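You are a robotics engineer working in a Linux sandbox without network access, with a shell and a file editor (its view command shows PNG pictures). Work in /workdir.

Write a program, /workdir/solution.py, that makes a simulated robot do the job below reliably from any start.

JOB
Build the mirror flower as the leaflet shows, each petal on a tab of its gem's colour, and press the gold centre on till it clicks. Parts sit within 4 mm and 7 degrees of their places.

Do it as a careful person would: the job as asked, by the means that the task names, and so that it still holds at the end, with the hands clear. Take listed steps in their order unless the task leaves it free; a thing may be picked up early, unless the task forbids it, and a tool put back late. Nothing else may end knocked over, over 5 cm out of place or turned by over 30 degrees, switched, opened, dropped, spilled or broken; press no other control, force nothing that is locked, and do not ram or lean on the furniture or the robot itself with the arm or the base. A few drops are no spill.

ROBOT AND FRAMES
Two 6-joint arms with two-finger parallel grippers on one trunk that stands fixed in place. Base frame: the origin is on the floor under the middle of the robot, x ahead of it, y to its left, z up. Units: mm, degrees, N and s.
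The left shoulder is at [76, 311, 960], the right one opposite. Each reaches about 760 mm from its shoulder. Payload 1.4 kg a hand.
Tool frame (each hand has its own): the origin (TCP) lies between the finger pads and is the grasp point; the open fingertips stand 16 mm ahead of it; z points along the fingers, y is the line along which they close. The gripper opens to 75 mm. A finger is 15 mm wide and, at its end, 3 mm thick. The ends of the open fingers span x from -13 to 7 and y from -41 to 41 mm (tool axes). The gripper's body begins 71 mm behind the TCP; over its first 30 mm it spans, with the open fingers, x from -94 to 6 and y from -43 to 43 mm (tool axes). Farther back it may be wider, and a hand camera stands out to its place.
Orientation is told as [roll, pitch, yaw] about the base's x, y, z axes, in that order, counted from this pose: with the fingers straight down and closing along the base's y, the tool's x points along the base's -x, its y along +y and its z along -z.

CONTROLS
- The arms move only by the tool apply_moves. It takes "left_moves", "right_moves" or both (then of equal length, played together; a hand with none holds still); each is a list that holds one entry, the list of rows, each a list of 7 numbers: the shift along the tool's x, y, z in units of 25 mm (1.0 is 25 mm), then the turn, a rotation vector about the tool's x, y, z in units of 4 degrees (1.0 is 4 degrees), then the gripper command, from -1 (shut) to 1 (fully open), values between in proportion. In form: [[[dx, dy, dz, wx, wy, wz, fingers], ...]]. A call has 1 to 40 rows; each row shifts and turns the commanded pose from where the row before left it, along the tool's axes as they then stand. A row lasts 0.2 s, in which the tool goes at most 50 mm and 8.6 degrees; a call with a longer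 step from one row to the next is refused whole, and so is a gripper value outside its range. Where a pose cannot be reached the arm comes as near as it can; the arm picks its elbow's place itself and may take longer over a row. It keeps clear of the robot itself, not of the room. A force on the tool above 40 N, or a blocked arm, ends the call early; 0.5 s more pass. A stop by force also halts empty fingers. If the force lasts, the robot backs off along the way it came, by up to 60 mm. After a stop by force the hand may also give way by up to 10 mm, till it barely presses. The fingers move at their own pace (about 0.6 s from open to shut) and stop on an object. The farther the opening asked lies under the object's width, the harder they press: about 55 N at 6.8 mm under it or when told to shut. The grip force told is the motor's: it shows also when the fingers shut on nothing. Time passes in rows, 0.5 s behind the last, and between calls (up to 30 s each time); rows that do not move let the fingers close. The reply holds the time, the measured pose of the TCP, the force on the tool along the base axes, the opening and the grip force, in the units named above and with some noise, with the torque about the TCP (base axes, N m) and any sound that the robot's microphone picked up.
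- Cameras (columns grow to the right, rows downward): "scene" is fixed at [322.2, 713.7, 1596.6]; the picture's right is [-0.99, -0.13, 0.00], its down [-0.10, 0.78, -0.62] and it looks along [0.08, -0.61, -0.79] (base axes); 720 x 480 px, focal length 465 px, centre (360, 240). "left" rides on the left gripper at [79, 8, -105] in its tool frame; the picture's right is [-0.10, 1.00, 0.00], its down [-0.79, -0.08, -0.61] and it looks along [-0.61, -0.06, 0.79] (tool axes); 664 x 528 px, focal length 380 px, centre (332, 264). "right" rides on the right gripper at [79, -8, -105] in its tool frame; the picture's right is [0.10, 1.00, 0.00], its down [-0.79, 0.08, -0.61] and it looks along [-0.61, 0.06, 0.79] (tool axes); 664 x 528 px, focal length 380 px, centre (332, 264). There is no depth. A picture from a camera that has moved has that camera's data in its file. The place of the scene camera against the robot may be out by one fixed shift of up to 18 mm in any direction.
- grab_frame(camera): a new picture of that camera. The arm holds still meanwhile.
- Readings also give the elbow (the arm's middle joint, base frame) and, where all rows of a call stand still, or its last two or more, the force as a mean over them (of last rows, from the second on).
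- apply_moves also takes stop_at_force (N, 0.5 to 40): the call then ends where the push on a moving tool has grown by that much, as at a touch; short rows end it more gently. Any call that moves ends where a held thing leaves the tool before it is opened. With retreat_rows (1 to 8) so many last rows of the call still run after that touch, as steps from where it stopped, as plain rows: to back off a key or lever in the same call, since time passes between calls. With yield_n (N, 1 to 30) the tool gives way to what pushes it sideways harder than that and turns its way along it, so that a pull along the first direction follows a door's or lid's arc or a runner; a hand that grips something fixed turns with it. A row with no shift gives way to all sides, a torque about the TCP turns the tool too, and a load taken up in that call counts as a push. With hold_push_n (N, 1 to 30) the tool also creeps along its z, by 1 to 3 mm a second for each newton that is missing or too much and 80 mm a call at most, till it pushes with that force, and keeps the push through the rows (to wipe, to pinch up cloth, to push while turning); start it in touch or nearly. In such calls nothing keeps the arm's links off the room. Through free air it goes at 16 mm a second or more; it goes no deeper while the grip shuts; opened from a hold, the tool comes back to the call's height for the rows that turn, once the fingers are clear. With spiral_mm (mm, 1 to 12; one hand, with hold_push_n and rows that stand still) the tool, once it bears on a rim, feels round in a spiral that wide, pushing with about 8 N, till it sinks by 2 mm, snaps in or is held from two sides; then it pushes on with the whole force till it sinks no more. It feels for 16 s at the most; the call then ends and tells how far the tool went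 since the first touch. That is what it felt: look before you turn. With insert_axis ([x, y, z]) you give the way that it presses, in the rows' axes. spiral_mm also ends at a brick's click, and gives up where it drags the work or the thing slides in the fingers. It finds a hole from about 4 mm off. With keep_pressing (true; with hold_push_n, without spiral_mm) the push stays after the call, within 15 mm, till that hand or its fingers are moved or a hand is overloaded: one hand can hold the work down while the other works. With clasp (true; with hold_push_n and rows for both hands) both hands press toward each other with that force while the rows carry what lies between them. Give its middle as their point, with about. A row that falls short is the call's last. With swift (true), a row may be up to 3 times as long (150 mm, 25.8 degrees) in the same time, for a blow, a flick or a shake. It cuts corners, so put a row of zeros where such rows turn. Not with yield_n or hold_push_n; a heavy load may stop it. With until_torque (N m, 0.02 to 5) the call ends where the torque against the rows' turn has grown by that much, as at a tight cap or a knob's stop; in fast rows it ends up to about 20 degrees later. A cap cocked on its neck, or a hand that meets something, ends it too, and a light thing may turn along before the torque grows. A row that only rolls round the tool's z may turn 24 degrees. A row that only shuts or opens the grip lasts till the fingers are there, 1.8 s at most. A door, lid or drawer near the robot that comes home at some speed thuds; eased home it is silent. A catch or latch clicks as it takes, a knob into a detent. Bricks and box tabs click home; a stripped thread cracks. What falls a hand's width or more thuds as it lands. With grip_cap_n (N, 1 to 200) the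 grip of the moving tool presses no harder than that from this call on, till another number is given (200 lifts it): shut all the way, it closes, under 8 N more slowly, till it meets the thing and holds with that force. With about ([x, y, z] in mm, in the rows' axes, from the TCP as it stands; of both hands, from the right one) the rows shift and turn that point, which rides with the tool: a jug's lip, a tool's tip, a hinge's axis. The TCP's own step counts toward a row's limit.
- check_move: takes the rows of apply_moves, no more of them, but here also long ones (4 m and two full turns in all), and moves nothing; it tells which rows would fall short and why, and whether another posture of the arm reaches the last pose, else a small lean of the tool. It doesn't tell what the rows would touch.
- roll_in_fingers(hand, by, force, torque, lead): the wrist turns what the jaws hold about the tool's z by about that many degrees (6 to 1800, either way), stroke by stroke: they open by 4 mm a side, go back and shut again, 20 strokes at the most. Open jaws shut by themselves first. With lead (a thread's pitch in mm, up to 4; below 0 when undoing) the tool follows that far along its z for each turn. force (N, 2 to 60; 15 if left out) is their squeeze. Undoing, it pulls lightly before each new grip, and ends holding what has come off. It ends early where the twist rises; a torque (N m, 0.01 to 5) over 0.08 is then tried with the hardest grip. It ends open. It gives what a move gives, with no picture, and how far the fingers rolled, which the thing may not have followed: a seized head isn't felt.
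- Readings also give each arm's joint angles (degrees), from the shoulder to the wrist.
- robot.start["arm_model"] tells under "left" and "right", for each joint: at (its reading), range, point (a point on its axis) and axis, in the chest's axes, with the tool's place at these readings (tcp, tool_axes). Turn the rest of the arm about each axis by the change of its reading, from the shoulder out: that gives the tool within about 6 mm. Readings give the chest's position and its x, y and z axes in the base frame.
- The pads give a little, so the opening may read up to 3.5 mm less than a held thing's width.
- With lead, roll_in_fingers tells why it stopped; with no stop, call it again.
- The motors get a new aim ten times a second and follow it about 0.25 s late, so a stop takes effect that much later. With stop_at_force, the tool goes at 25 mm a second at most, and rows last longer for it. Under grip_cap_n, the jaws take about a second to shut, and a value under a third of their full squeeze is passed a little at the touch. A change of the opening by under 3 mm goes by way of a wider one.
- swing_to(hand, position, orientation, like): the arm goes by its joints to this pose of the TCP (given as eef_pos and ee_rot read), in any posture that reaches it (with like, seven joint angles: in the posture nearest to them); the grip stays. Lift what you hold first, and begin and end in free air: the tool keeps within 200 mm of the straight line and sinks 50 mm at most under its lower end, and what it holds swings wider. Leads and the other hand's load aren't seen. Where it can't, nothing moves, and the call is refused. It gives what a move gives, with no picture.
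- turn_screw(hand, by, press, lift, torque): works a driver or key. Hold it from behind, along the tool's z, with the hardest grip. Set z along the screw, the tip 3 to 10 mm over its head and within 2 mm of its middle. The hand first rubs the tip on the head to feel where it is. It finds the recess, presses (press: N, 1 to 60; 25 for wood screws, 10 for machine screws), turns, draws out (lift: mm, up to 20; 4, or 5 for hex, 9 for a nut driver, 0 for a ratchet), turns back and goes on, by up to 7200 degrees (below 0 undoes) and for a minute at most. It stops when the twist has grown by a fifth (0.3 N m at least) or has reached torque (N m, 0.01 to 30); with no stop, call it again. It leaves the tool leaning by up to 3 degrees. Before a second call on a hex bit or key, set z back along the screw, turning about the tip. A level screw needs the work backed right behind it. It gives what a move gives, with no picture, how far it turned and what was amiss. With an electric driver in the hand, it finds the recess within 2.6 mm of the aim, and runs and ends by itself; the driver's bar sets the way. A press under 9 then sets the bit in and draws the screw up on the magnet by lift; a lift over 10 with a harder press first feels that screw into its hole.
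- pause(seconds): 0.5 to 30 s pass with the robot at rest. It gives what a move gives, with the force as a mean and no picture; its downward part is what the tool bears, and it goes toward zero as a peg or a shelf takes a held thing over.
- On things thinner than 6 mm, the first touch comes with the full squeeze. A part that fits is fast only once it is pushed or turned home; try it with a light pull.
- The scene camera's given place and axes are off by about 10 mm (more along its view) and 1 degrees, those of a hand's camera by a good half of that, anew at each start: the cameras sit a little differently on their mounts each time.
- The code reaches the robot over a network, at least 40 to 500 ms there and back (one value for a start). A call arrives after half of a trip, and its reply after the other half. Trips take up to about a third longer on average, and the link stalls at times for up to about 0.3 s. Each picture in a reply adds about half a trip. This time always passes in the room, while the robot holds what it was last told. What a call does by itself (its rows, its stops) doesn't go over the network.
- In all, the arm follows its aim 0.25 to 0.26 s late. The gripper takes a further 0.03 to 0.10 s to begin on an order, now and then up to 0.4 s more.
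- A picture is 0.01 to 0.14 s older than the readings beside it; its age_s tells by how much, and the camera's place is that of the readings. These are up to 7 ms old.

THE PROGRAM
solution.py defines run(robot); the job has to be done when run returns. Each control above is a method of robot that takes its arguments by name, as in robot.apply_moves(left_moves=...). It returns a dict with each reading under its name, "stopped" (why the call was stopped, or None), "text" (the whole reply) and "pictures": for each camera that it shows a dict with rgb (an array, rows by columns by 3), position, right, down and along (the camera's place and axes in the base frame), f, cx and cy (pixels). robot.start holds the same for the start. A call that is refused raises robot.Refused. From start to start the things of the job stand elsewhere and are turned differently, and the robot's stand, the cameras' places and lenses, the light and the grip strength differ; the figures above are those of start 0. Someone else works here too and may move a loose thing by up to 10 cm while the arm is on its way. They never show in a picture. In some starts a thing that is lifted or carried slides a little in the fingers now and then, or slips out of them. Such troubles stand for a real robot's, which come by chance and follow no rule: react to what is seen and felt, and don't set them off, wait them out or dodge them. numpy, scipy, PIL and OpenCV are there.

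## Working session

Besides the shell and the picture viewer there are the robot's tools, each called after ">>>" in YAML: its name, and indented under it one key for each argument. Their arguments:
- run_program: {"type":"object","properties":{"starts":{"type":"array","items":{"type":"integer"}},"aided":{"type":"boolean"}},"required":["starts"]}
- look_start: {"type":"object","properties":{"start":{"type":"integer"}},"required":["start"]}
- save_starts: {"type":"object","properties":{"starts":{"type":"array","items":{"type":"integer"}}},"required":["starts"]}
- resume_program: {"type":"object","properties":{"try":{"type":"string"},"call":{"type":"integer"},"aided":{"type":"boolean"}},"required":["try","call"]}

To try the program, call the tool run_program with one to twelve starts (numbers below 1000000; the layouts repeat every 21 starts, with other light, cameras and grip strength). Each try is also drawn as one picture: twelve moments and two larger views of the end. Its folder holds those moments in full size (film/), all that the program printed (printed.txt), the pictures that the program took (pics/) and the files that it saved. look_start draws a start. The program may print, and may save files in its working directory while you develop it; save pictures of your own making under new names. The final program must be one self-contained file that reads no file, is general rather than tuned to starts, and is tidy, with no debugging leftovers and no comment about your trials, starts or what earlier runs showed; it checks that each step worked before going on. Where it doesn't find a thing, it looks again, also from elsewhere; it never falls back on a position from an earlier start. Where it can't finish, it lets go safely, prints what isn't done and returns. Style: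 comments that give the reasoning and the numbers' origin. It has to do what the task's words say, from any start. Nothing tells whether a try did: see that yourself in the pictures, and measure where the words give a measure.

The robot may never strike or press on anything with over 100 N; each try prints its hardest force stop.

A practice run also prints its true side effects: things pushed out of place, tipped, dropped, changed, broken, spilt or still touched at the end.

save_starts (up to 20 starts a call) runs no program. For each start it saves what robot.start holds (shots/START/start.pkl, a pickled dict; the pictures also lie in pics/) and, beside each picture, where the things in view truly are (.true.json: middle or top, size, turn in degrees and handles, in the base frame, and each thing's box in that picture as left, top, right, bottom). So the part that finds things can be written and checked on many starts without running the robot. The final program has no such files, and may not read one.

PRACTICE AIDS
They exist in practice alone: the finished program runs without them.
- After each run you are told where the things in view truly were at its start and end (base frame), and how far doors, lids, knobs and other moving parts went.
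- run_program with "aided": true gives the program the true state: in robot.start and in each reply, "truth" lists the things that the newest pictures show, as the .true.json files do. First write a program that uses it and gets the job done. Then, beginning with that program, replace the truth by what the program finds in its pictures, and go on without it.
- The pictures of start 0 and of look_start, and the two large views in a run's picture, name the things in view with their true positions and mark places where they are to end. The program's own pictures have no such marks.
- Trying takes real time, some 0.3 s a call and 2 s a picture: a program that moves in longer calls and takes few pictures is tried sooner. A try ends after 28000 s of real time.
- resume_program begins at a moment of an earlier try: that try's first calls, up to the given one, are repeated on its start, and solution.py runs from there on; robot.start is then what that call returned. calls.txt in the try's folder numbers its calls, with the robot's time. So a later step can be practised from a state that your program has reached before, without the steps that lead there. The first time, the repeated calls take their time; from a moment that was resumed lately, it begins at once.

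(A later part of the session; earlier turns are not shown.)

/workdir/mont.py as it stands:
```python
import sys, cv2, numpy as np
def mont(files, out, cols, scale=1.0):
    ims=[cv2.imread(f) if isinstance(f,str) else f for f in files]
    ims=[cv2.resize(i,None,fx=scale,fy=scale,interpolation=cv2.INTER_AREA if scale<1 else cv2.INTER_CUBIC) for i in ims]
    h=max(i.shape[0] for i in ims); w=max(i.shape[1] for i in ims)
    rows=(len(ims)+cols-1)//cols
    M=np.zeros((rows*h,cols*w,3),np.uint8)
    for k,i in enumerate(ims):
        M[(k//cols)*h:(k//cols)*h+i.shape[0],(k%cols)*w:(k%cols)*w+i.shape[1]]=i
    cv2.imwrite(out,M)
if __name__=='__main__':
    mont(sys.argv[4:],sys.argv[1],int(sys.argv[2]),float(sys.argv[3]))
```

```bash
cd /workdir; cat src/f_plan.py; cat src/dev.py src/dev_drop.py
```

```text
# ---------------------------------------------------------------------------------------------
# Which hand takes which part where. A wrist turns by only 113 degrees each way, and a far place
# needs leaning fingers, so some parts are first set down on the mat and gripped anew.
# ---------------------------------------------------------------------------------------------

OPENING = {"red": 40, "blue": 40, "gold": 72}
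# The fingertips' height on a held part: just clear of a petal's plate, and for the centre high
# enough to clear the blue tabs.
TIP_HEIGHT = {"red": PLATE + 1, "blue": PLATE + 1, "gold": 5}
PAD = np.array([1.5, 0, 10])                  # the point between the pads that meets the knob
TIPS = np.array([(6.9, 0, 14.4), (-3.9, 0, 13.8)])
TURNS = range(-165, 180, 30)                  # the pads lie on two of the gem's twelve flats
LEANS = (0, 10, 20, 25, 30, 35, 40, 45, 50, 53, 56, 60)
# With more lean than this against a held part, the camera sees it too flat to place it by, and
# comes too low. The greater leans serve to fetch a part that lies far off or tilted away.
STEEPEST = 45
# To reach a far seat, a petal may go on tip first, tilted so much. Its tab is then 5 mm into the
# slot when the tip touches down, and let go it drops home.
TIP_FIRST = 10
# The corners of the gripper's body and of the wrist's motor, in the tool's frame.
KNUCKLES = [(-94, -43, -71), (-94, 43, -71), (-130, -30, -166), (-130, 30, -166), (95, 0, -105)]

# `goal` is in the disc's frame, and `seat` is None for a spot on the mat.
Carry = namedtuple("Carry", "arm part grasp goal seat")


def grasp(kind, turn, lean):
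    """The tool's pose in the frame of the part that it holds."""
    T = hand(turn, lean)
    lowest = put(T, TIPS - PAD)[:, 2].min()
    height = TIP_HEIGHT[kind] + 3 * (lean > 50)   # a higher grip keeps the camera off the mat
    return shift(KNOB[kind][0], 0, height - lowest) @ T @ shift(*-PAD)


def footprint(kind):
    """Points on a part's rim."""
    return rings([(27, 0)], 12) if kind == "gold" else outline(kind, 0)[::3]


def laying(kind, grip):
    """The tool's pose, from a spot on the mat, at which it lays a part down there. A part that is
    held at too great a lean goes down edge first."""
    tool = grip @ ry(max(180 - slope(grip) - STEEPEST, 0))
    return shift(z=-put(tool @ inv(grip), footprint(kind))[:, 2].min()) @ tool


class Planner:
    def __init__(self, arms, bench):
        self.arms, self.bench = arms, bench
        self.failed = []   # tool poses at which a step went wrong

    def obstacles(self):
        """Upright cylinders: the middle of the top and the radius."""
        disc = self.bench.disc()
        posts = [(put(disc, (0, 0, 0)), DISC_RADIUS + 18),   # with the cleats that hold it
                 (put(disc, (0, 0, POST["gold"])), 8)]
        posts += [(put(disc @ rz(36 * k), (SLOT, 0, POST[KIND_OF[k]])), 9) for k in range(10)]
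        for kind, T in self.bench.loose + self.bench.seated():
            posts.append((put(T, KNOB[kind]) + (0, 0, 6), KNOB_WIDTH[kind] / 2))
            posts.append((put(T, np.add(KNOB[kind], HOLE[kind]) / 2 * [1, 1, 0] + (0, 0, PLATE)), 40))
        return posts

    def strain(self, arm, kind, tools, care=.4, least=3):
        """The cost of each of these tool poses: more near a joint's limit, endless where the arm
        has less room than `least` or the hand would touch something. An elbow bent by less than
        60 degrees trembles as the arm moves; `care` is how much that counts."""
        middle, links = self.bench.disc()[:3, 3], arm.solve(tools)
        reached = room(links) >= least
        cost = np.where(reached, 3 / np.clip(room(links), 1, 15) - .2, np.inf)
        cost += care * (np.maximum(60 - links[..., 2], 0) / 20) ** 2
        tools = tools[reached]
        # The camera is a cube of 24 mm behind its lens, and comes low when the fingers lean.
        camera = put(tools, put(arm.mount, (0, 0, -10)))
        camera[:, 2] -= 12 * abs((tools @ arm.mount)[:, 2, :3]).sum(1)
        probes = [(camera, 20)] + [(put(tools, (1.5, side * (OPENING[kind] / 2 + 2), 12)), 6)
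                                   for side in (1, -1)]
        clear = camera[:, 2] > middle[2] + MAT + 2
        for (top, radius), (at, size) in itertools.product(self.obstacles(), probes):
            clear &= (np.hypot(*(at - top)[:, :2].T) > radius + size) | (at[:, 2] > top[2])
        # The leaflet stands behind the middle of the mat and leans back by 20 degrees.
        for knuckle in KNUCKLES:
            x, y, z = (put(tools, knuckle) - middle).T
            clear &= (x < MAT_REACH[1, 0] + .36 * (z - TABLE)) | (abs(y - 55) > 300)
        cost[reached] += np.where(clear, 0, np.inf) + sum(
            (np.linalg.norm((tools - T)[:, :3] * [100, 100, 0, 1], axis=(1, 2)) < 35) * .6
            for T in self.failed)
        return cost

    def spots(self, kind):
        """Poses in which such a part would lie on the mat, 20 mm or more from everything else."""
        disc, rim = self.bench.disc(), footprint(kind)
        turned = [rz(a) @ shift(x=-KNOB[kind][0]) for a in range(0, 360, 30)]
        places = [shift(*disc[:3, 3] + (x, y, MAT))
                  for x in range(-140, 100, 35) for y in range(-360, 361, 40)]
        poses = (np.array(places)[:, None] @ np.array(turned)).reshape(-1, 4, 4)
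        rims = np.stack([put(poses, point)[:, :2] for point in rim], 1)
        local = rims - disc[:2, 3]
        free = ((local > MAT_REACH[0] + 8) & (local < MAT_REACH[1] - 8)).all((1, 2))
        free &= np.linalg.norm(local, axis=2).min(1) > DISC_RADIUS + 18 + 15
        for other in self.bench.loose:
            taken = put(other.pose, footprint(other.kind))[:, :2]
            free[free] = np.linalg.norm(rims[free, :, None] - taken, axis=3).min((1, 2)) > 22
        return poses[free]

    def next_carry(self, kind):
        """The first step of the cheapest way to fill the free seats of a kind, or None."""
        parts, seats = self.bench.parts(kind), self.bench.free_seats(kind)
        if not parts:
            return None
        disc, spots = self.bench.disc(), self.spots(kind)
        # The ways to meet a seat, and what they cost. The centre is round, so any turn will do.
        if kind == "gold":
            manners, extra = [rz(a) for a in range(0, 360, 30)], 0
        else:
            manners, extra = [np.eye(4), shift(SLOT) @ ry(-TIP_FIRST) @ shift(-SLOT)], [0, 3]
        ends = disc @ np.array(SEATS)[seats, None] @ np.array(manners)
        turns, leans = np.array(list(itertools.product(TURNS, LEANS))).T
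        G = np.array([grasp(kind, *angles) for angles in zip(turns, leans)])
        laid = np.array([laying(kind, T) for T in G])
        grips, costs, at_part, at_spot, at_end = [], [], [], [], []
        for arm in self.arms:
            grips += [(arm, T) for T in G]
            # The camera sees best with upright fingers and the slot before them.
            costs += list(1 + (leans / 40) ** 4 + (kind != "gold") * (turns / 150) ** 4)
            at_part.append(self.strain(arm, kind, np.array([p.pose for p in parts]) @ G[:, None]))
            at_spot.append(self.strain(arm, kind, spots @ laid[:, None], least=10))
            at_end.append(self.strain(arm, kind, ends @ G[:, None, None], care=2) + extra)
            at_end[-1][leans > STEEPEST] = np.inf
        at_part, at_spot, at_end = map(np.concatenate, (at_part, at_spot, at_end))
        costs = np.array(costs)[:, None]
        # For each grip and seat, the cost from holding the part to having it there, by way of
        # up to two spots. A lean matters more at the seat than on the mat.
        direct = at_end.min(2) + 2 * costs - 1
        onward = direct
        for _ in range(2):
            lying = (at_spot[:, :, None] + onward[:, None]).min(0)
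            staged = (at_spot + costs)[:, :, None] + lying
            onward = np.minimum(direct, staged.min(1, initial=np.inf))
        ways = at_part[:, :, None] + onward[:, None]
        totals = ways.min(0)
        pairs = [(p, s) for p, s in zip(*linear_sum_assignment(np.minimum(totals, 1e3)))
                 if np.isfinite(totals[p, s])]
        if not pairs:
            return None
        # First goes a part that has fallen on the flower; then the seat that needs the most lean,
        # while no gem is in the camera's way; else the easiest.
        fallen = [gap(part.pose @ shift(*HOLE[kind]), disc) < DISC_RADIUS for part in parts]
        hard = direct.min(0) * (direct.min(0) > 3)
        p, s = max(pairs, key=lambda pair: (fallen[pair[0]], hard[pair[1]], -totals[pair]))
        g = ways[:, p, s].argmin()
        if direct[g, s] <= onward[g, s]:
            goal, seat = ends[s, at_end[g, s].argmin()], seats[s]
        else:
            goal, seat = spots[staged[g, :, s].argmin()], None
        return Carry(grips[g][0], parts[p], grips[g][1], inv(disc) @ goal, seat)




# ---- development wrapper (not part of the final program) ----
import pickle, time, traceback
np.set_printoptions(precision=2, suppress=True, linewidth=200)
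def _bare(o):
    return {**o, "pictures": {c: {k: v for k, v in p.items() if k != "rgb"} for c, p in (o.get("pictures") or {}).items()}}
class _Logged:
    def __init__(s, robot):
        s._r = robot; s.start = robot.start; s.Refused = robot.Refused; s.log = [("start", {}, _bare(robot.start))]
    def __getattr__(s, name):
        def call(**kw):
            try: o = getattr(s._r, name)(**kw)
            except s.Refused as e:
                s.log.append((name, kw, {"refused": str(e)})); raise
            s.log.append((name, kw, _bare(o))); return o
        return call
NOTES = []
def note(tag, **kw):
    NOTES.append((tag, len(_R.log) - 1 if hasattr(_R, "log") else 0, kw))
_main = run
def run(robot):
    global _R
    _R = _Logged(robot); t = time.time()
    try: _main(_R)
    except Exception: traceback.print_exc(file=__import__("sys").stdout)
    finally:
        print("calls", len(_R.log), "real", round(time.time() - t), "cpu", round(time.process_time()))
        with open("log.pkl", "wb") as f: pickle.dump((_R.log, NOTES), f)


# ---- fault injection (not part of the final program): let go of a carried part in mid-move ----
_plain = _Logged.__getattr__
def _faulty(s, name):
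    call = _plain(s, name)
    if name != "apply_moves": return call
    def apply(**kw):
        d = s.__dict__
        rng = d.setdefault("rng", np.random.default_rng(int(abs(s.start["left_eef_pos"][0]) * 10 + abs(s.start["right_eef_pos"][1]) * 1000) + int(s.start["pictures"]["left"]["rgb"].sum())))
        key = [k for k in kw if k.endswith("_moves")][0]; nm = key[:-6]; rows = kw[key][0]
        w = next(o[nm + "_width"] for _, _, o in s.log[::-1] if nm + "_width" in o)
        if rows[0][6] == -1 and w > 14 and 8 < len(rows) != 21 and "hold_push_n" not in kw and d.get("drops", 0) < 3 and rng.random() < (.5 if w > 40 else .12):
            d["drops"] = d.get("drops", 0) + 1
            k = int(rng.integers(len(rows) // 3, len(rows)))
            call(**{key: [rows[:k] + [[0] * 6 + [min(2 * (w + 8) / 75 - 1, 1)]] * 3]})
            o = call(**{key: [[[0] * 6 + [-1]] * 4]})
            print("INJECTED drop at call", len(s.log) - 1, o[nm + "_eef_pos"], "width", w, "->", o[nm + "_width"])
            return {**o, "stopped": "the held thing left the tool"}
        return call(**kw)
    return apply
_Logged.__getattr__ = _faulty
```

```bash
cd /workdir; cat src/g_job.py
```

```text
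# ---------------------------------------------------------------------------------------------
# The job.
# ---------------------------------------------------------------------------------------------

TRAVEL = 75   # the tool's height over the disc on its way: a held part clears the peg by 30 mm
CARRIES = 20  # the most for one kind of part: five seats, each with a new grip and two mishaps
# Views of the disc that set the joints far apart: distance, height, twist and lean of the hand.
DISC_VIEWS = [(30, 150, 0, 0), (10, 110, 50, 10), (10, 80, 85, 0), (20, 100, 0, 30),
              (10, 110, -50, 10), (10, 80, -85, 0)]
# Places to look at on an arm's side, from the disc's middle, and the hand's twist for each.
SURVEY = [(0, 300, 0), (40, 330, 22), (60, 220, -15), (-70, 430, 0), (-70, 170, 0), (170, 330, 0),
          (130, 130, 15), (0, 0, 0), (-60, -40, 25), (30, 560, 0)]
# Degrees and mm to which the fingers are set over a knob and beside it, and a hole over its post.
OVER = np.array([2.5, 2.5, 3, 1.7, 1.7, 4])
BESIDE = np.array([4, 4, 4, 4, 4, 3])
FINE = np.array([2, 2, 1.3, .8, .8, 2])


def facing(arm, target, distance, height, twisted=0, lean=0):
    """A pose that looks at the target from the shoulder's side, drawn in till it is in reach."""
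    heading = bearing(target - shoulder(arm.side)) + twisted
    T = shift(*target) @ rz(heading) @ shift(-distance, 0, height) @ hand(0, lean)
    inward = (shoulder(arm.side) - T[:3, 3])[:2]
    poses = [shift(*inward * t) @ T for t in np.arange(0, .7, .02)]
    return next((T for T in poses if room(arm.solve(T)) > 8), poses[0])


class Job:
    def __init__(self, robot):
        self.robot, self.calibration = robot, Calibration()
        self.arms = [Arm(robot, name, self.calibration.errors(name)) for name in ("left", "right")]
        self.bench = Bench(self.calibration)
        self.planner = Planner(self.arms, self.bench)
        self.disc = self.calibration.disc
        self.arm = None    # the one that is out over the table
        self.held = None   # the part in its fingers, with its pose in the tool's frame

    # ---- getting about ----

    @staticmethod
    def parked(arm):
        return shift(250, 470 * arm.side, 940) @ hand(20 * arm.side, 0)

    def travel(self, goal):
        level = self.disc()[2, 3] + TRAVEL
        start = self.arm.tool()
        above = [shift(z=level - T[2, 3]) @ T for T in (start, goal) if T[2, 3] < level - 8]
        self.arm.move(*above, goal)

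    def use(self, arm):
        """One arm works at a time, while the other waits well off to its side."""
        if self.arm not in (None, arm):
            self.arm.aperture = FULL_OPENING
            self.travel(self.parked(self.arm))
        self.arm = arm

    # ---- looking ----

    def calibrate(self, arm):
        """Find the camera on the hand, the disc on the table and the errors of the arm."""
        self.use(arm)
        before = self.calibration.state.copy(), self.calibration.cov.copy()
        for distance, twisted in itertools.product((170, 70, 270), (0, 25, -25)):
            arm.move(facing(arm, self.disc()[:3, 3], distance, 220, twisted, 25))
            if arm.find_fingers() and self.learn_disc():
                break
        else:
            raise Trouble(f"the {arm.name} camera doesn't find the disc")
        good = 0
        for view in DISC_VIEWS:
            arm.move(facing(arm, self.disc()[:3, 3], *view))
            good += self.learn_disc()
        if good < 3:
            self.calibration.state[:], self.calibration.cov = before   # the first view misled
            raise Trouble(f"the {arm.name} camera doesn't show the disc well enough")

    def learn_disc(self):
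        fit = spot_disc(self.arm.look(), self.arm.camera(), self.disc())
        ok = fit is not None and self.calibration.learn(self.arm, fit)
        note("disc", ok=ok, share=fit and share(fit), surprise=fit and self.calibration.surprise)
        return ok

    def look(self):
        shown = self.bench.observe(self.arm.look(), self.arm.camera())
        note("look", shown=[tuple(p) for p in shown], camera=self.arm.camera(), disc=self.disc(), mount=self.arm.mount, gains=self.arm.gains, filled=set(self.bench.filled))
        return shown

    def survey(self, arm, x, y, twisted):
        self.use(arm)
        arm.aperture = 0   # shut fingers hide the least
        self.travel(facing(arm, self.disc()[:3, 3] + (x, y * arm.side, 0), 170, 250, twisted, 15))
        self.look()

    def look_at(self, place, *view):
        self.travel(facing(self.arm, np.r_[place[:2], self.disc()[2, 3]], *view))
        self.arm.grip(0)
        return self.look()

    def look_back(self, twisted=0):
        """Look from higher up at the place under the hand."""
        self.look_at(self.arm.tool()[:3, 3], 15, 140, twisted, 10)

    def search(self, kind):
        """Look from one place after another till a part is known for each free seat of a kind."""
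        for views in SURVEY[1:3] + SURVEY[:1], SURVEY[3:]:
            for arm in sorted(self.arms, key=lambda arm: arm is not self.arm):
                for view in views:
                    if len(self.bench.parts(kind)) >= len(self.bench.free_seats(kind)):
                        return
                    self.survey(arm, *view)

    def inspect(self):
        """After each layer, see that all that was put on is still at its place."""
        unseen = set(self.bench.filled)
        for twisted in 0, 50, -50:
            self.arm.aperture = FULL_OPENING
            self.travel(facing(self.arm, self.disc()[:3, 3], -20, 170, twisted, 5))
            unseen -= self.bench.tinted_seats(self.arm.look(), self.arm.camera())
            note("inspect", unseen=set(unseen))
            if not unseen:
                break
        self.bench.filled -= unseen

    def find_held(self, picture, known=True):
        """Fit the held part, and mask it out of the picture. Where its pose in the fingers is
        known already, that stands unless another fits clearly better, as it does after a slide."""
        arm, (kind, held) = self.arm, self.held
        if not self.grips(kind):
            raise Trouble(f"a {NAME[kind]} has slipped out of the fingers")
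        C, guess = shift(*KNOB[kind]), inv(arm.mount) @ held
        stayed = picture.fit(PART[kind], guess, [.15] * 3 + [.07] * 3, (2, 2), KNOB[kind])
        turns = np.eye(4), rz(15), rz(-15), ry(12), ry(-12), rx(12), rx(-12)
        fit = best_fit((picture.fit(PART[kind], guess @ C @ turn @ inv(C), [4, 4, 6, 3, 3, 3],
                                    reaches, KNOB[kind])
                        for turn in turns for reaches in ((6, 3, 2, 2), (18, 12, 8, 5, 3, 2, 2))), .6)
        note("held", kind=kind, fit=tuple(fit), stayed=share(stayed), change=apart(guess, fit.pose, KNOB[kind]), mount=arm.mount)
        if known and fit.hits.sum() < 1.15 * stayed.hits.sum():
            fit = stayed
        if not is_found(fit, .33):
            raise Trouble(f"the {NAME[kind]} in the fingers doesn't show clearly")
        self.held = Part(kind, arm.mount @ fit.pose)
        picture.hide(fit.pose, BULK[kind])

    def sight(self, goal):
        """The tool pose that would put the held part at its goal on the disc. Part and disc come
        from one picture, so the arm's errors drop out."""
        picture = self.arm.look()
        self.find_held(picture)
        fit = self.bench.find_disc(picture, self.arm.camera())
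        if not is_found(fit):
            raise Trouble("the tabs don't show clearly")
        self.calibration.learn(self.arm, fit)
        return self.arm.camera() @ fit.pose @ goal @ inv(self.held.pose)

    # ---- handling ----

    def grips(self, kind):
        """The opening reads up to 3.5 mm under the width of what is held."""
        return abs(self.arm.opening - KNOB_WIDTH[kind]) < 6

    def pick(self, carry):
        """Grip a part by its knob; False if it no longer lies where the plan has it."""
        arm, (kind, lying) = carry.arm, carry.part

        def hover():
            arm.aperture, arm.snapped = OPENING[kind], False
            self.travel(shift(z=40) @ lying @ carry.grasp)

        def among(parts):
            return [part for part in parts if part.kind == kind
                    and abs(apart(lying, part.pose, KNOB[kind])).max() < 14]

        hover()
        near = among(self.look())
        if not near:   # it has been moved, or this view is too flat
            self.planner.failed.append(arm.tool())
            near = among(self.look_at(knob(carry.part), 50, 120, 0, 25))
            if not near:
                self.bench.forget(carry.part)
                return False
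            hover()
        goal = near[0].pose @ carry.grasp
        if room(arm.solve(goal)) < 1:
            return False
        arm.move(shift(z=16) @ goal, pace=12)
        arm.settle(shift(z=16) @ goal, PAD, np.diag(1 / OVER), tries=3)
        # A petal's plate stops the soft arm at the right height.
        arm.move(shift(z=0 if kind == "gold" else -1.5) @ goal, pace=8)
        note("down0", miss=arm.miss(goal, PAD))
        arm.settle(goal, PAD, np.diag(1 / BESIDE), tries=3)
        held = inv(arm.tool()) @ near[0].pose
        note("down", miss=arm.miss(goal, PAD))
        arm.grip(0)
        self.bench.forget(near[0])
        if not self.grips(kind):
            arm.grip(OPENING[kind])
            raise Trouble(f"the fingers missed a {NAME[kind]}")
        # The closing fingers centre the knob.
        self.held = Part(kind, shift(y=-put(held, KNOB[kind])[1]) @ held)
        arm.move(shift(z=50) @ arm.tool(), pace=20)
        return True

    def let_go(self):
        # The robot won't keep a command that is 3 degrees off the tool when the fingers let go.
        self.arm.relax()
        self.arm.grip(KNOB_WIDTH[self.held.kind] + 15)
        self.held = None

    def set_down(self, spot):
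        """Lay the held part on the mat."""
        arm, (kind, held) = self.arm, self.held
        tool = spot @ laying(kind, inv(held))
        self.travel(shift(z=15) @ tool)
        arm.move(shift(z=-2) @ tool, pace=8)
        self.let_go()
        self.bench.loose.append(Part(kind, spot))
        arm.move(shift(z=42) @ arm.tool(), pace=20)

    def poise(self, goal):
        """Hold the part's hole 4 mm over its post, on the arc on which the shoulder will lower it.
        Returns the tool's pose where the two meet."""
        arm, kind = self.arm, self.held.kind
        # A petal that bears on its tab's roof pushes the soft wrist outward, so aim a little short.
        outward = (arm.tool()[:3, 3] - shoulder(arm.side))[:2]
        short = .5 * (kind != "gold") * outward / np.linalg.norm(outward)
        for look in range(5):
            entry = shift(*-short, POST[kind] - SEAT[kind]) @ self.sight(goal)
            if room(arm.solve(entry)) <= 0 or 180 - slope(entry) > STEEPEST + TIP_FIRST + 5:
                raise Trouble(f"a {NAME[kind]} has turned too far in the fingers")
            hole = put(self.held.pose, HOLE[kind])
            dip = arm.dip(hole)
            poised = arm.tool(arm.solve(entry) + SHOULDER_DIP * 4 / dip[2])
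            # To be too high or too low along that arc hardly matters.
            weights = np.diag(1 / FINE)
            weights[3:5, 5] = -dip[:2] / dip[2] / FINE[3:5]
            miss = arm.miss(poised, hole)
            note("poise", miss=miss, weighted=weights @ miss)
            if abs(weights @ miss).max() < 1.3 + .15 * look:
                break
            if abs(miss).max() > 4.5:
                arm.move(poised, pace=8)
            arm.settle(poised, hole, weights, tries=4)
        return entry

    def thread(self, goal):
        """Lower the held part's hole over its post."""
        arm, kind = self.arm, self.held.kind
        post = POST[kind] - SEAT[kind]
        self.travel(shift(z=post + 14) @ self.disc() @ goal @ inv(self.held.pose))
        for _ in range(3):
            entry, hole = self.poise(goal), put(self.held.pose, HOLE[kind])
            # The soft arm turns the 6 mm too many into a push of a newton or two.
            arm.sink(entry, hole, post + 6)
            note("sunk", left=arm.miss(shift(z=-post) @ entry, hole))
            if arm.miss(entry, hole)[5] > 3.5:
                return
            arm.move(shift(z=14) @ entry, pace=8)
        raise Trouble(f"a {NAME[kind]} won't go over its post")

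    def press(self):
        """Push the centre straight down, harder each time, till it snaps."""
        arm = self.arm
        down = (arm.tool()[:3, :3].T @ (0, 0, -1)).tolist()
        for push, wiggle in (12, {}), (18, {}), (26, {}), (26, {"spiral_mm": 2}):
            if not arm.snapped:
                arm.play([arm.command] * 12, hold_push_n=push, insert_axis=down, **wiggle)
                note("push", push=push, snapped=arm.snapped, force=arm.reply[arm.name + "_ft_force"])
        if not arm.snapped:
            raise Trouble("the centre didn't snap on")
        self.bench.fastened = True

    def carry(self, carry):
        self.use(carry.arm)
        note("carry", text=f"{carry.arm.name} {carry.part.kind} {knob(carry.part)} -> {carry.seat} turn {wrap(heading_of(carry.grasp)):.0f} lean {180 - slope(carry.grasp):.0f} tilt {slope(carry.goal):.0f}/{slope(carry.part.pose):.0f}")
        if not self.pick(carry):
            return
        if carry.seat is None:
            return self.set_down(self.disc() @ carry.goal)
        self.find_held(self.arm.look(), known=False)
        self.thread(carry.goal)
        if carry.part.kind == "gold":
            self.press()
            self.let_go()
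            self.arm.rise(40)
        else:
            self.let_go()
            self.arm.move(shift(z=45) @ self.arm.tool(), pace=20)
        self.look()
        for twisted in 0, 40:
            if carry.seat not in self.bench.filled:
                self.look_back(twisted)

    def get_clear(self):
        """Rise from wherever a step went wrong, and lay down what is still held."""
        arm = self.arm
        if self.held and self.held.kind == "gold" and arm.snapped:
            self.bench.fastened = True
            self.let_go()
        arm.rise(np.clip(self.disc()[2, 3] + TRAVEL - arm.tool()[2, 3], 0, 60))
        if self.held and self.grips(self.held.kind):
            spots = self.planner.spots(self.held.kind)
            tools = spots @ laying(self.held.kind, inv(self.held.pose))
            way = np.linalg.norm((tools - arm.tool())[:, :3, 3], axis=1)
            self.set_down(spots[np.argmin(self.planner.strain(arm, self.held.kind, tools)
                                          + way / 500)])
        self.held = None

    def insist(self, step, *arguments, tries=4):
        """Take a step, and after a trouble get clear and take it again."""
        for attempt in range(tries):
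            try:
                if attempt:
                    self.get_clear()
                return step(*arguments)
            except Trouble as trouble:
                print("Trouble:", trouble)
        raise Trouble(f"{tries} troubles in a row")

    def advance(self, kind):
        """Carry one part of a kind, or once its seats are all filled, check them."""
        self.search(kind)
        if self.bench.free_seats(kind):
            carry = self.planner.next_carry(kind)
            if not carry:
                for part in self.bench.parts(kind):   # a far view may have misled
                    self.use(self.arms[int(knob(part)[1] < 0)])
                    self.look_at(knob(part), 60, 140, 0, 25)
                raise Trouble(f"no {NAME[kind]} is found that can be brought to a free seat")
            try:
                self.carry(carry)
            except Trouble as trouble:
                print("Trouble:", trouble)
                self.planner.failed.append(self.arm.tool())
                self.insist(self.get_clear)
                self.look_back()
        if not self.bench.free_seats(kind):
            self.inspect()

    def leave(self):
        if self.held:
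            self.get_clear()
        self.use(None)

    def work(self):
        for arm in self.arms:
            self.arm = arm
            self.insist(arm.swing, self.parked(arm))
        for arm in self.arms[::-1]:
            self.insist(self.calibrate, arm, tries=2)
            self.insist(self.survey, arm, *SURVEY[0])
        for kind in NAME:
            for _ in range(CARRIES):
                if self.bench.free_seats(kind):
                    self.insist(self.advance, kind, tries=3)
            if self.bench.free_seats(kind):
                raise Trouble(f"{CARRIES} carries weren't enough")


def run(robot):
    job = Job(robot)
    for step in job.work, lambda: job.insist(job.leave):
        try:
            step()
        except Trouble as trouble:
            print("Gave up:", trouble)
    missing = [f"{len(seats)} x {NAME[kind]}" for kind in NAME
               if (seats := job.bench.free_seats(kind))]
    print("Not seen in place: " + ", ".join(missing) if missing else "The flower is built.")
```

```bash
cd /workdir; ls runs | tail -40; cat t21.py; echo ------; cat t22.py; echo ------; cat t23.py; echo -----; cat replay.py; echo ----; cat show.py
```

```text
009_start1
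009_start4
009_start5
010_start3
011_start3
012_start3
013_start20
013_start23
013_start7
014_start14
015_start22
015_start26
015_start27
015_start28
015_start31
015_start34
015_start35
015_start40
016_start28
016_start42
016_start44
016_start46
016_start50
016_start51
016_start53
016_start54
016_start57
016_start58
016_start59
016_start60
017_start46
017_start63
017_start64
017_start65
017_start66
017_start68
017_start70
017_start71
017_start72
017_start73
"""draw blob fits: t21.py run kind i..."""
exec(open('solution.py').read());exec(open('dbg.py').read())
log,N=load(sys.argv[1]);ims=[]
for i in map(int,sys.argv[3:]):
    pic=Picture(shot(log,i),ONE)
    items=[(PART[k['kind']],k['fit'][0]) for t,j,k in N if j==i and t=='blob' and k['kind'] in sys.argv[2]]
    uv=pic.project(put(items[0][1],KNOB[sys.argv[2].split(',')[0]])) if items else np.array([332,200])
    z=2;im=draw(pic,items,z);raw=draw(pic,[],z);u,v=np.clip(np.int32(uv*z)-[220,160],0,[664*z-440,528*z-320])
    ims+= [label(raw[v:v+320,u:u+440],i),im[v:v+320,u:u+440]]
mont(ims,'v.png',4)
------
"""replay the close look of each pick; prints old and new share"""
exec(open('replay.py').read())
LAST=[]
def note(tag,**k):
    if tag=='blob': LAST.append(k)
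kinds=sys.argv[1].split(',')
for run in sys.argv[2:]:
    log,N=load(run);o=[];known=[]
    for n,(tag,i,k) in enumerate(N):
        if tag=='look': known=known+[Part(*p) for p in k['shown']]
        if tag!='carry': continue
        kind=k['text'].split()[1]
        if kind not in kinds: continue
        at=np.array(k['text'].split('[')[1].split(']')[0].split(),float)
        j,lk=next((j,kk) for t,j,kk in N[n:] if t=='look')
        old=min((p for p in known if p.kind==kind),key=lambda p:np.linalg.norm(knob(p)-at),default=None)
        cal=Calibration();cal.state[:4]=[*lk['disc'][:3,3],bearing(lk['disc'][:,0])]
        b=Bench(cal);b.loose=[old] if old and np.linalg.norm(knob(old)-at)<1 else []
        pic,_=picture_at(log,j,lk['mount'],lk['gains']);LAST.clear();t0=time.time()
        for uv,w in zip(*pic.blobs(kind)):
            ray=pic.on_level(lk['camera'],uv[None],at[2])[0]
            if np.linalg.norm(ray-at)<45: b.explain(pic,lk['camera'],kind,uv,w)
        was=[kk for t,jj,kk in N if jj==j and t=='blob' and kk['kind']==kind and np.linalg.norm(kk['at']-at)<45]
        f=lambda L:max(L,key=lambda k:Fit(*k['fit']).hits.sum()) if L else None
        A,B=f(was),f(LAST)
        d=np.linalg.norm(apart(A['fit'][0],B['fit'][0],KNOB[kind])[3:]) if A and B else -1
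        o.append(f"{j}:{share(Fit(*A['fit'])) if A else 0:.2f}>{share(Fit(*B['fit'])) if B else 0:.2f}"+(f"(d{d:.0f} t{B['tint']:.2f})" if d>1.5 else ''))
    print(run,*o)
------
"""whole pictures: t23.py run:i ..."""
exec(open('solution.py').read());exec(open('dbg.py').read())
ims=[];L={}
for a in sys.argv[1:]:
    run,i=a.split(':');i=int(i)
    if run not in L: L[run]=load(run)
    log,N=L[run];pic=Picture(shot(log,i),ONE)
    items=[(PART[k['kind']],k['fit'][0]) for t,j,k in N if j==i and t=='blob']
    ims.append(label(draw(pic,items,1),a))
mont(ims,'v.png',3,1)
-----
"""re-run observe on logged pictures: replay.py run"""
exec(open('solution.py').read());exec(open('dbg.py').read())
def note(tag,**k):
    if tag in TAGS: print('   ',tag,*[f'share {share(Fit(*v)):.2f}/{Fit(*v).seen.sum():.0f}' if a=='fit' else f'{a} {round(float(v),2) if isinstance(v,(float,np.floating)) else v}' for a,v in k.items()])
def picture_at(log,i,mount,gains=None):
    s=shot(log,i);j=i
    while log[j][0]!='grab_frame': j-=1
    name=log[j][1]['camera']
    while name+'_width' not in log[j][2]: j-=1
    w=log[j][2][name+'_width'];g=white_balance(s['rgb'])
    p=Picture(s,gains if gains is not None else ONE if g is None else g);p.hide(inv(mount),[finger(1,w),finger(-1,w),PALM]);return p,name
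----
"""python3 show.py run [tags]: the notes of a run"""
exec(open('solution.py').read());exec(open('dbg.py').read())
log,N=load(sys.argv[1])
for tag,i,k in N:
    if sys.argv[2:] and tag not in sys.argv[2:]: continue
    o=[]
    for a,v in k.items():
        if a=='fit': f=Fit(*v);o.append(f'share {share(f):.2f}/{f.seen.sum():.0f}')
        elif a=='shown': o.append(' '.join(f'{p[0][0]}{np.int32(knob(Part(*p)).round())}' for p in v))
        elif a in('camera','mount','disc','gains','filled'): pass
        else: o.append(f'{a} {round(float(v),2) if isinstance(v,(float,np.floating)) else v}')
    print(i,tag,*o)
```

```bash
cd /workdir; for r in runs/017_start63 runs/017_start73; do echo == $r; cat $r/printed.txt | tail -30; done
```

```text
== runs/017_start63
INJECTED drop at call 48 [391.0, -54.9, 835.6] width 18.9 -> 0.0
Trouble: the left arm fell short: the held thing left the tool
INJECTED drop at call 157 [554.3, 4.6, 839.6] width 18.9 -> 0.0
Trouble: the left arm fell short: the held thing left the tool
INJECTED drop at call 257 [507.0, -44.9, 831.9] width 19.2 -> 0.0
Trouble: the right arm fell short: the held thing left the tool
Trouble: no small petal is found that can be brought to a free seat
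Trouble: no small petal is found that can be brought to a free seat
Trouble: no small petal is found that can be brought to a free seat
Gave up: 3 troubles in a row
Not seen in place: 1 x small petal, 1 x gold centre
calls 458 real 1368 cpu 105
== runs/017_start73
INJECTED drop at call 37 [356.6, 235.8, 1016.9] width 75.0 -> 0.0
Trouble: the left arm fell short: the held thing left the tool
INJECTED drop at call 218 [527.1, -529.9, 819.0] width 18.9 -> 0.0
Trouble: the right arm fell short: the held thing left the tool
INJECTED drop at call 284 [448.4, -134.3, 829.1] width 19.0 -> 0.0
Trouble: the right arm fell short: the held thing left the tool
Trouble: no small petal is found that can be brought to a free seat
Trouble: no small petal is found that can be brought to a free seat
Trouble: no small petal is found that can be brought to a free seat
Gave up: 3 troubles in a row
Not seen in place: 1 x small petal, 1 x gold centre
calls 316 real 1014 cpu 81
```

```bash
cd /workdir; cat dbg.py; python3 show.py 017_start63 blob look carry | awk '$1>=250' | cut -c1-220 | head -70; python3 t23.py 017_start63:263 017_start73:290 017_start73:294 017_start73:298
```

```text
"""helpers for looking at logs; exec after the solution's source"""
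import pickle,sys,time
from mont import mont
np.set_printoptions(precision=2,suppress=True,linewidth=220)
import glob
class Lazy(dict):
    def __missing__(s,k):
        if k!='rgb': raise KeyError(k)
        return np.ascontiguousarray(cv2.imread(s['file'])[...,::-1])
def load(run):
    d=sorted(glob.glob(f'/workdir/runs/{run}*'))[-1]
    log,N=pickle.load(open(d+'/log.pkl','rb'))
    files={c:sorted(glob.glob(f'{d}/pics/*_{c}.png'),key=lambda f:int(f.split('/')[-1].split('_')[0])) for c in('left','right','scene')}
    want={c:sum(c in (o.get('pictures') or {}) for _,_,o in log) for c in files}
    for c in files: files[c]=[None]*(want[c]-len(files[c]))+files[c][-want[c]:] if want[c] else []
    for _,_,o in log:
        for c in list(o.get('pictures') or {}): o['pictures'][c]=Lazy(o['pictures'][c],file=files[c].pop(0))
    return log,N
def shot(log,i):
    while log[i][0] not in('grab_frame',): i-=1
    return next(iter(log[i][2]['pictures'].values()))
def draw(pic,items,z=1,col=(0,255,255)):
    im=cv2.resize(pic.rgb[...,::-1],None,fx=z,fy=z,interpolation=cv2.INTER_CUBIC)
    for shapes,T in items:
        for s in shapes:
            P=put(T,pic.rim(T,s));P=P[P[:,2]>10]
            if len(P)>2: cv2.polylines(im,[np.int32((pic.project(P).clip(-3000,3000)*z+(z-1)/2)*16)],True,col,1,cv2.LINE_AA,4)
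    return im
def label(im,t):
    im=np.ascontiguousarray(im);cv2.putText(im,str(t),(4,16),0,.55,(0,0,0),3,cv2.LINE_AA);cv2.putText(im,str(t),(4,16),0,.55,(255,255,255),1,cv2.LINE_AA);return im
ONE=np.ones(3,np.float32)
263 blob kind gold at [ 562.87 -217.51  761.58] size 0.85 share 0.19/93 knob 0.28 tint 0 slope 14.14 z -45.9 far 242.9
263 look 
265 blob kind blue at [ 606.1  -371.34  768.58] size 1.08 share 0.85/65 knob 0.33 tint 0.78 slope 0.54 z 3.29 far 401.92
265 blob kind gold at [ 562.1  -247.29  761.58] size 0.98 share 0.82/65 knob 0.74 tint 0.3 slope 1.49 z -4.12 far 270.3
265 look b[ 609 -370  768]
267 blob kind blue at [ 609.01 -365.44  768.58] size 1.09 share 0.92/61 knob 0.75 tint 0.71 slope 1.06 z 4.26 far 397.4
267 blob kind gold at [ 566.48 -239.27  761.58] size 0.98 share 0.89/75 knob 0.84 tint 0.38 slope 0.76 z -4.65 far 264.4
267 look b[ 611 -365  769] g[ 571 -240  760]
269 blob kind blue at [ 607.46 -367.31  768.58] size 0.98 share 0.89/53 knob 0.54 tint 0.74 slope 0.92 z 5.36 far 398.6
269 blob kind gold at [ 561.07 -241.47  761.58] size 0.96 share 0.84/50 knob 0.77 tint 0.39 slope 0.96 z -2.62 far 264.48
269 look b[ 609 -367  770] g[ 567 -241  762]
272 look 
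274 blob kind blue at [ 598.14 -344.65  768.58] size 1.0 share 0.89/27 knob 0.7 tint 0.39 slope 1.17 z 6.86 far 374.12
274 blob kind gold at [ 557.21 -225.41  761.58] size 1.06 share 0.72/54 knob 0.64 tint 0.34 slope 1.02 z -1.31 far 248.11
274 look g[ 558 -226  763]
276 look 
278 look 
280 blob kind blue at [ 602.14 -354.48  768.58] size 0.99 share 0.83/23 knob 0.6 tint 0.55 slope 0.39 z 6.14 far 384.73
280 blob kind gold at [ 559.26 -230.53  761.58] size 1.0 share 0.77/48 knob 0.69 tint 0.31 slope 0.82 z 0.35 far 253.62
280 look 
282 look 
284 blob kind gold at [ 566.39 -229.05  761.58] size 0.97 share 0.82/61 knob 0.69 tint 0.37 slope 1.88 z -0.03 far 254.91
284 look g[ 564 -230  765]
286 blob kind blue at [ 611.38 -362.79  768.58] size 0.93 share 0.87/30 knob 0.5 tint 0.56 slope 0.26 z 5.55 far 395.77
286 blob kind gold at [ 564.69 -232.11  761.58] size 0.98 share 0.77/53 knob 0.62 tint 0.35 slope 3.17 z 2.0 far 257.08
286 look b[ 610 -361  770] g[ 564 -230  767]
288 blob kind blue at [ 617.41 -366.36  768.58] size 0.98 share 0.85/33 knob 0.6 tint 0.68 slope 0.62 z 6.05 far 401.31
288 blob kind gold at [ 568.16 -235.5   761.58] size 0.95 share 0.83/42 knob 0.72 tint 0.35 slope 2.82 z 4.95 far 261.54
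288 look b[ 616 -364  771] g[ 566 -232  770]
290 look 
293 blob kind blue at [ 605.23 -368.68  768.58] size 1.06 share 0.87/46 knob 0.5 tint 0.71 slope 0.25 z 7.05 far 399.12
293 blob kind gold at [ 562.84 -243.02  761.58] size 1.03 share 0.80/66 knob 0.7 tint 0.37 slope 1.38 z -2.79 far 266.57
293 look b[ 603 -368  772] g[ 565 -243  762]
295 blob kind blue at [ 610.74 -366.64  768.58] size 1.19 share 0.88/59 knob 0.6 tint 0.78 slope 0.75 z 7.95 far 399.14
295 blob kind gold at [ 568.07 -241.57  761.58] size 1.01 share 0.80/65 knob 0.72 tint 0.38 slope 1.81 z -2.27 far 267.12
295 look b[ 608 -365  773] g[ 569 -240  762]
297 blob kind blue at [ 609.08 -367.65  768.58] size 1.05 share 0.84/86 knob 0.5 tint 0.81 slope 0.67 z 8.16 far 399.49
297 blob kind gold at [ 567.31 -241.57  761.58] size 1.03 share 0.94/101 knob 0.93 tint 0.38 slope 1.46 z -3.44 far 266.84
297 look b[ 608 -367  773] g[ 569 -242  761]
299 blob kind blue at [ 609.2  -367.2   768.58] size 1.29 share 0.88/126 knob 0.72 tint 0.85 slope 0.27 z 7.67 far 399.11
299 blob kind gold at [ 568.39 -243.08  761.58] size 1.04 share 0.95/107 knob 0.97 tint 0.4 slope 1.42 z -4.46 far 268.65
299 look b[ 608 -366  772] g[ 570 -241  760]
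301 blob kind gold at [ 569.54 -240.77  761.58] size 1.17 share 0.96/113 knob 0.94 tint 0.44 slope 1.12 z -5.16 far 266.93
301 look g[ 572 -239  759]
303 look 
305 blob kind blue at [ 603.92 -370.5   768.58] size 1.09 share 0.89/75 knob 0.56 tint 0.77 slope 1.0 z 8.07 far 400.38
305 blob kind gold at [ 559.82 -250.69  761.58] size 1.0 share 0.94/79 knob 0.89 tint 0.4 slope 1.24 z -3.81 far 272.71
305 look b[ 601 -371  773] g[ 564 -246  761]
305 carry text right blue [ 601.4  -371.48  772.65] -> 3 turn -105 lean 25 tilt 0/1
307 blob kind blue at [ 607.71 -370.64  768.58] size 1.08 share 0.82/202 knob 0.53 tint 0.81 slope 0.56 z 5.38 far 401.81
307 blob kind gold at [ 565.01 -246.35  761.58] size 1.11 share 0.92/172 knob 0.88 tint 0.51 slope 0.37 z -4.55 far 270.45
307 look b[ 609 -370  770] g[ 570 -242  760]
324 look 
326 blob kind gold at [ 562.11 -246.39  762.08] size 0.96 share 0.79/56 knob 0.74 tint 0.32 slope 1.56 z -3.29 far 270.88
326 look 
328 blob kind gold at [ 567.27 -239.37  762.08] size 0.98 share 0.88/75 knob 0.8 tint 0.39 slope 0.66 z -4.47 far 266.21
328 look g[ 572 -239  761]
330 blob kind gold at [ 563.66 -240.11  762.08] size 0.97 share 0.87/46 knob 0.79 tint 0.4 slope 1.15 z -2.51 far 265.56
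330 look g[ 569 -240  763]
333 look 
335 blob kind gold at [ 555.35 -222.62  762.08] size 1.06 share 0.80/54 knob 0.7 tint 0.35 slope 1.27 z -9.85 far 246.25
335 look g[ 564 -237  755]
337 look 
339 look 
341 blob kind gold at [ 558.44 -229.48  762.08] size 1.03 share 0.78/46 knob 0.68 tint 0.33 slope 2.0 z -7.94 far 253.77
341 look g[ 569 -240  757]
343 look 
345 blob kind gold at [ 564.7  -227.84  762.08] size 0.95 share 0.84/61 knob 0.72 tint 0.4 slope 1.3 z -6.01 far 254.57
345 look g[ 567 -237  759]
347 blob kind gold at [ 564.99 -232.49  762.08] size 0.99 share 0.81/48 knob 0.68 tint 0.37 slope 2.31 z -4.31 far 258.98
```

```bash
cd /workdir; python3 show.py 017_start73 blob look carry | awk '$1>=280' | cut -c1-220 | head -70
```

```text
290 blob kind blue at [ 462.47 -122.64  771.07] size 1.28 share 0.46/159 knob 0.64 tint 0.95 slope 4.05 z 18.87 far 64.9
290 blob kind gold at [ 566.78 -283.77  764.07] size 1.05 share 1.00/126 knob 1.0 tint 0.42 slope 0.51 z -3.55 far 195.09
290 look b[ 457 -125  786] g[ 570 -285  764]
290 carry text right blue [ 457.37 -125.26  785.93] -> 5 turn -75 lean 20 tilt 0/4
292 blob kind blue at [ 454.11 -121.94  771.07] size 0.6 share 0.23/298 knob 0.3 tint 0.33 slope 10.16 z 33.25 far 72.24
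292 blob kind blue at [ 450.08 -103.63  771.07] size 1.28 share 0.44/170 knob 0.5 tint 0.91 slope 26.73 z 18.14 far 71.35
292 look 
295 blob kind blue at [ 473.95 -116.87  771.07] size 1.27 share 0.42/142 knob 0.58 tint 0.95 slope 8.79 z 20.19 far 52.06
295 blob kind gold at [ 566.18 -282.04  764.07] size 1.07 share 0.90/124 knob 0.85 tint 0.46 slope 0.66 z -3.64 far 193.27
295 look g[ 571 -284  763]
297 blob kind gold at [ 568.99 -281.69  764.07] size 1.0 share 0.83/77 knob 0.8 tint 0.31 slope 1.51 z -3.45 far 193.61
297 look 
299 blob kind blue at [ 461.11 -119.4   771.07] size 1.37 share 0.46/120 knob 0.71 tint 0.97 slope 1.51 z 4.23 far 64.8
299 blob kind gold at [ 568.38 -284.98  764.07] size 0.98 share 0.94/88 knob 0.98 tint 0.37 slope 2.02 z -4.08 far 196.65
299 look b[ 463 -119  771] g[ 570 -285  763]
302 blob kind blue at [ 473.24 -117.37  771.07] size 1.26 share 0.44/144 knob 0.51 tint 0.88 slope 22.42 z 25.15 far 52.91
302 blob kind gold at [ 567.42 -283.01  764.07] size 1.14 share 0.93/129 knob 0.88 tint 0.47 slope 1.03 z -3.85 far 194.51
302 look g[ 572 -284  763]
308 blob kind blue at [ 474.09 -118.24  771.07] size 1.27 share 0.50/117 knob 0.56 tint 0.86 slope 23.32 z 32.96 far 52.54
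308 blob kind gold at [ 569.04 -286.7   764.07] size 1.19 share 0.95/136 knob 0.91 tint 0.47 slope 1.21 z -4.22 far 198.48
308 look b[ 450 -128  800] g[ 573 -285  763]
314 blob kind blue at [ 473.02 -116.79  771.07] size 1.25 share 0.48/109 knob 0.47 tint 0.85 slope 23.1 z 33.3 far 52.86
314 blob kind gold at [ 567.27 -285.16  764.07] size 1.17 share 0.91/135 knob 0.85 tint 0.47 slope 0.65 z -4.89 far 196.55
314 look b[ 448 -128  800] g[ 572 -284  762]
```

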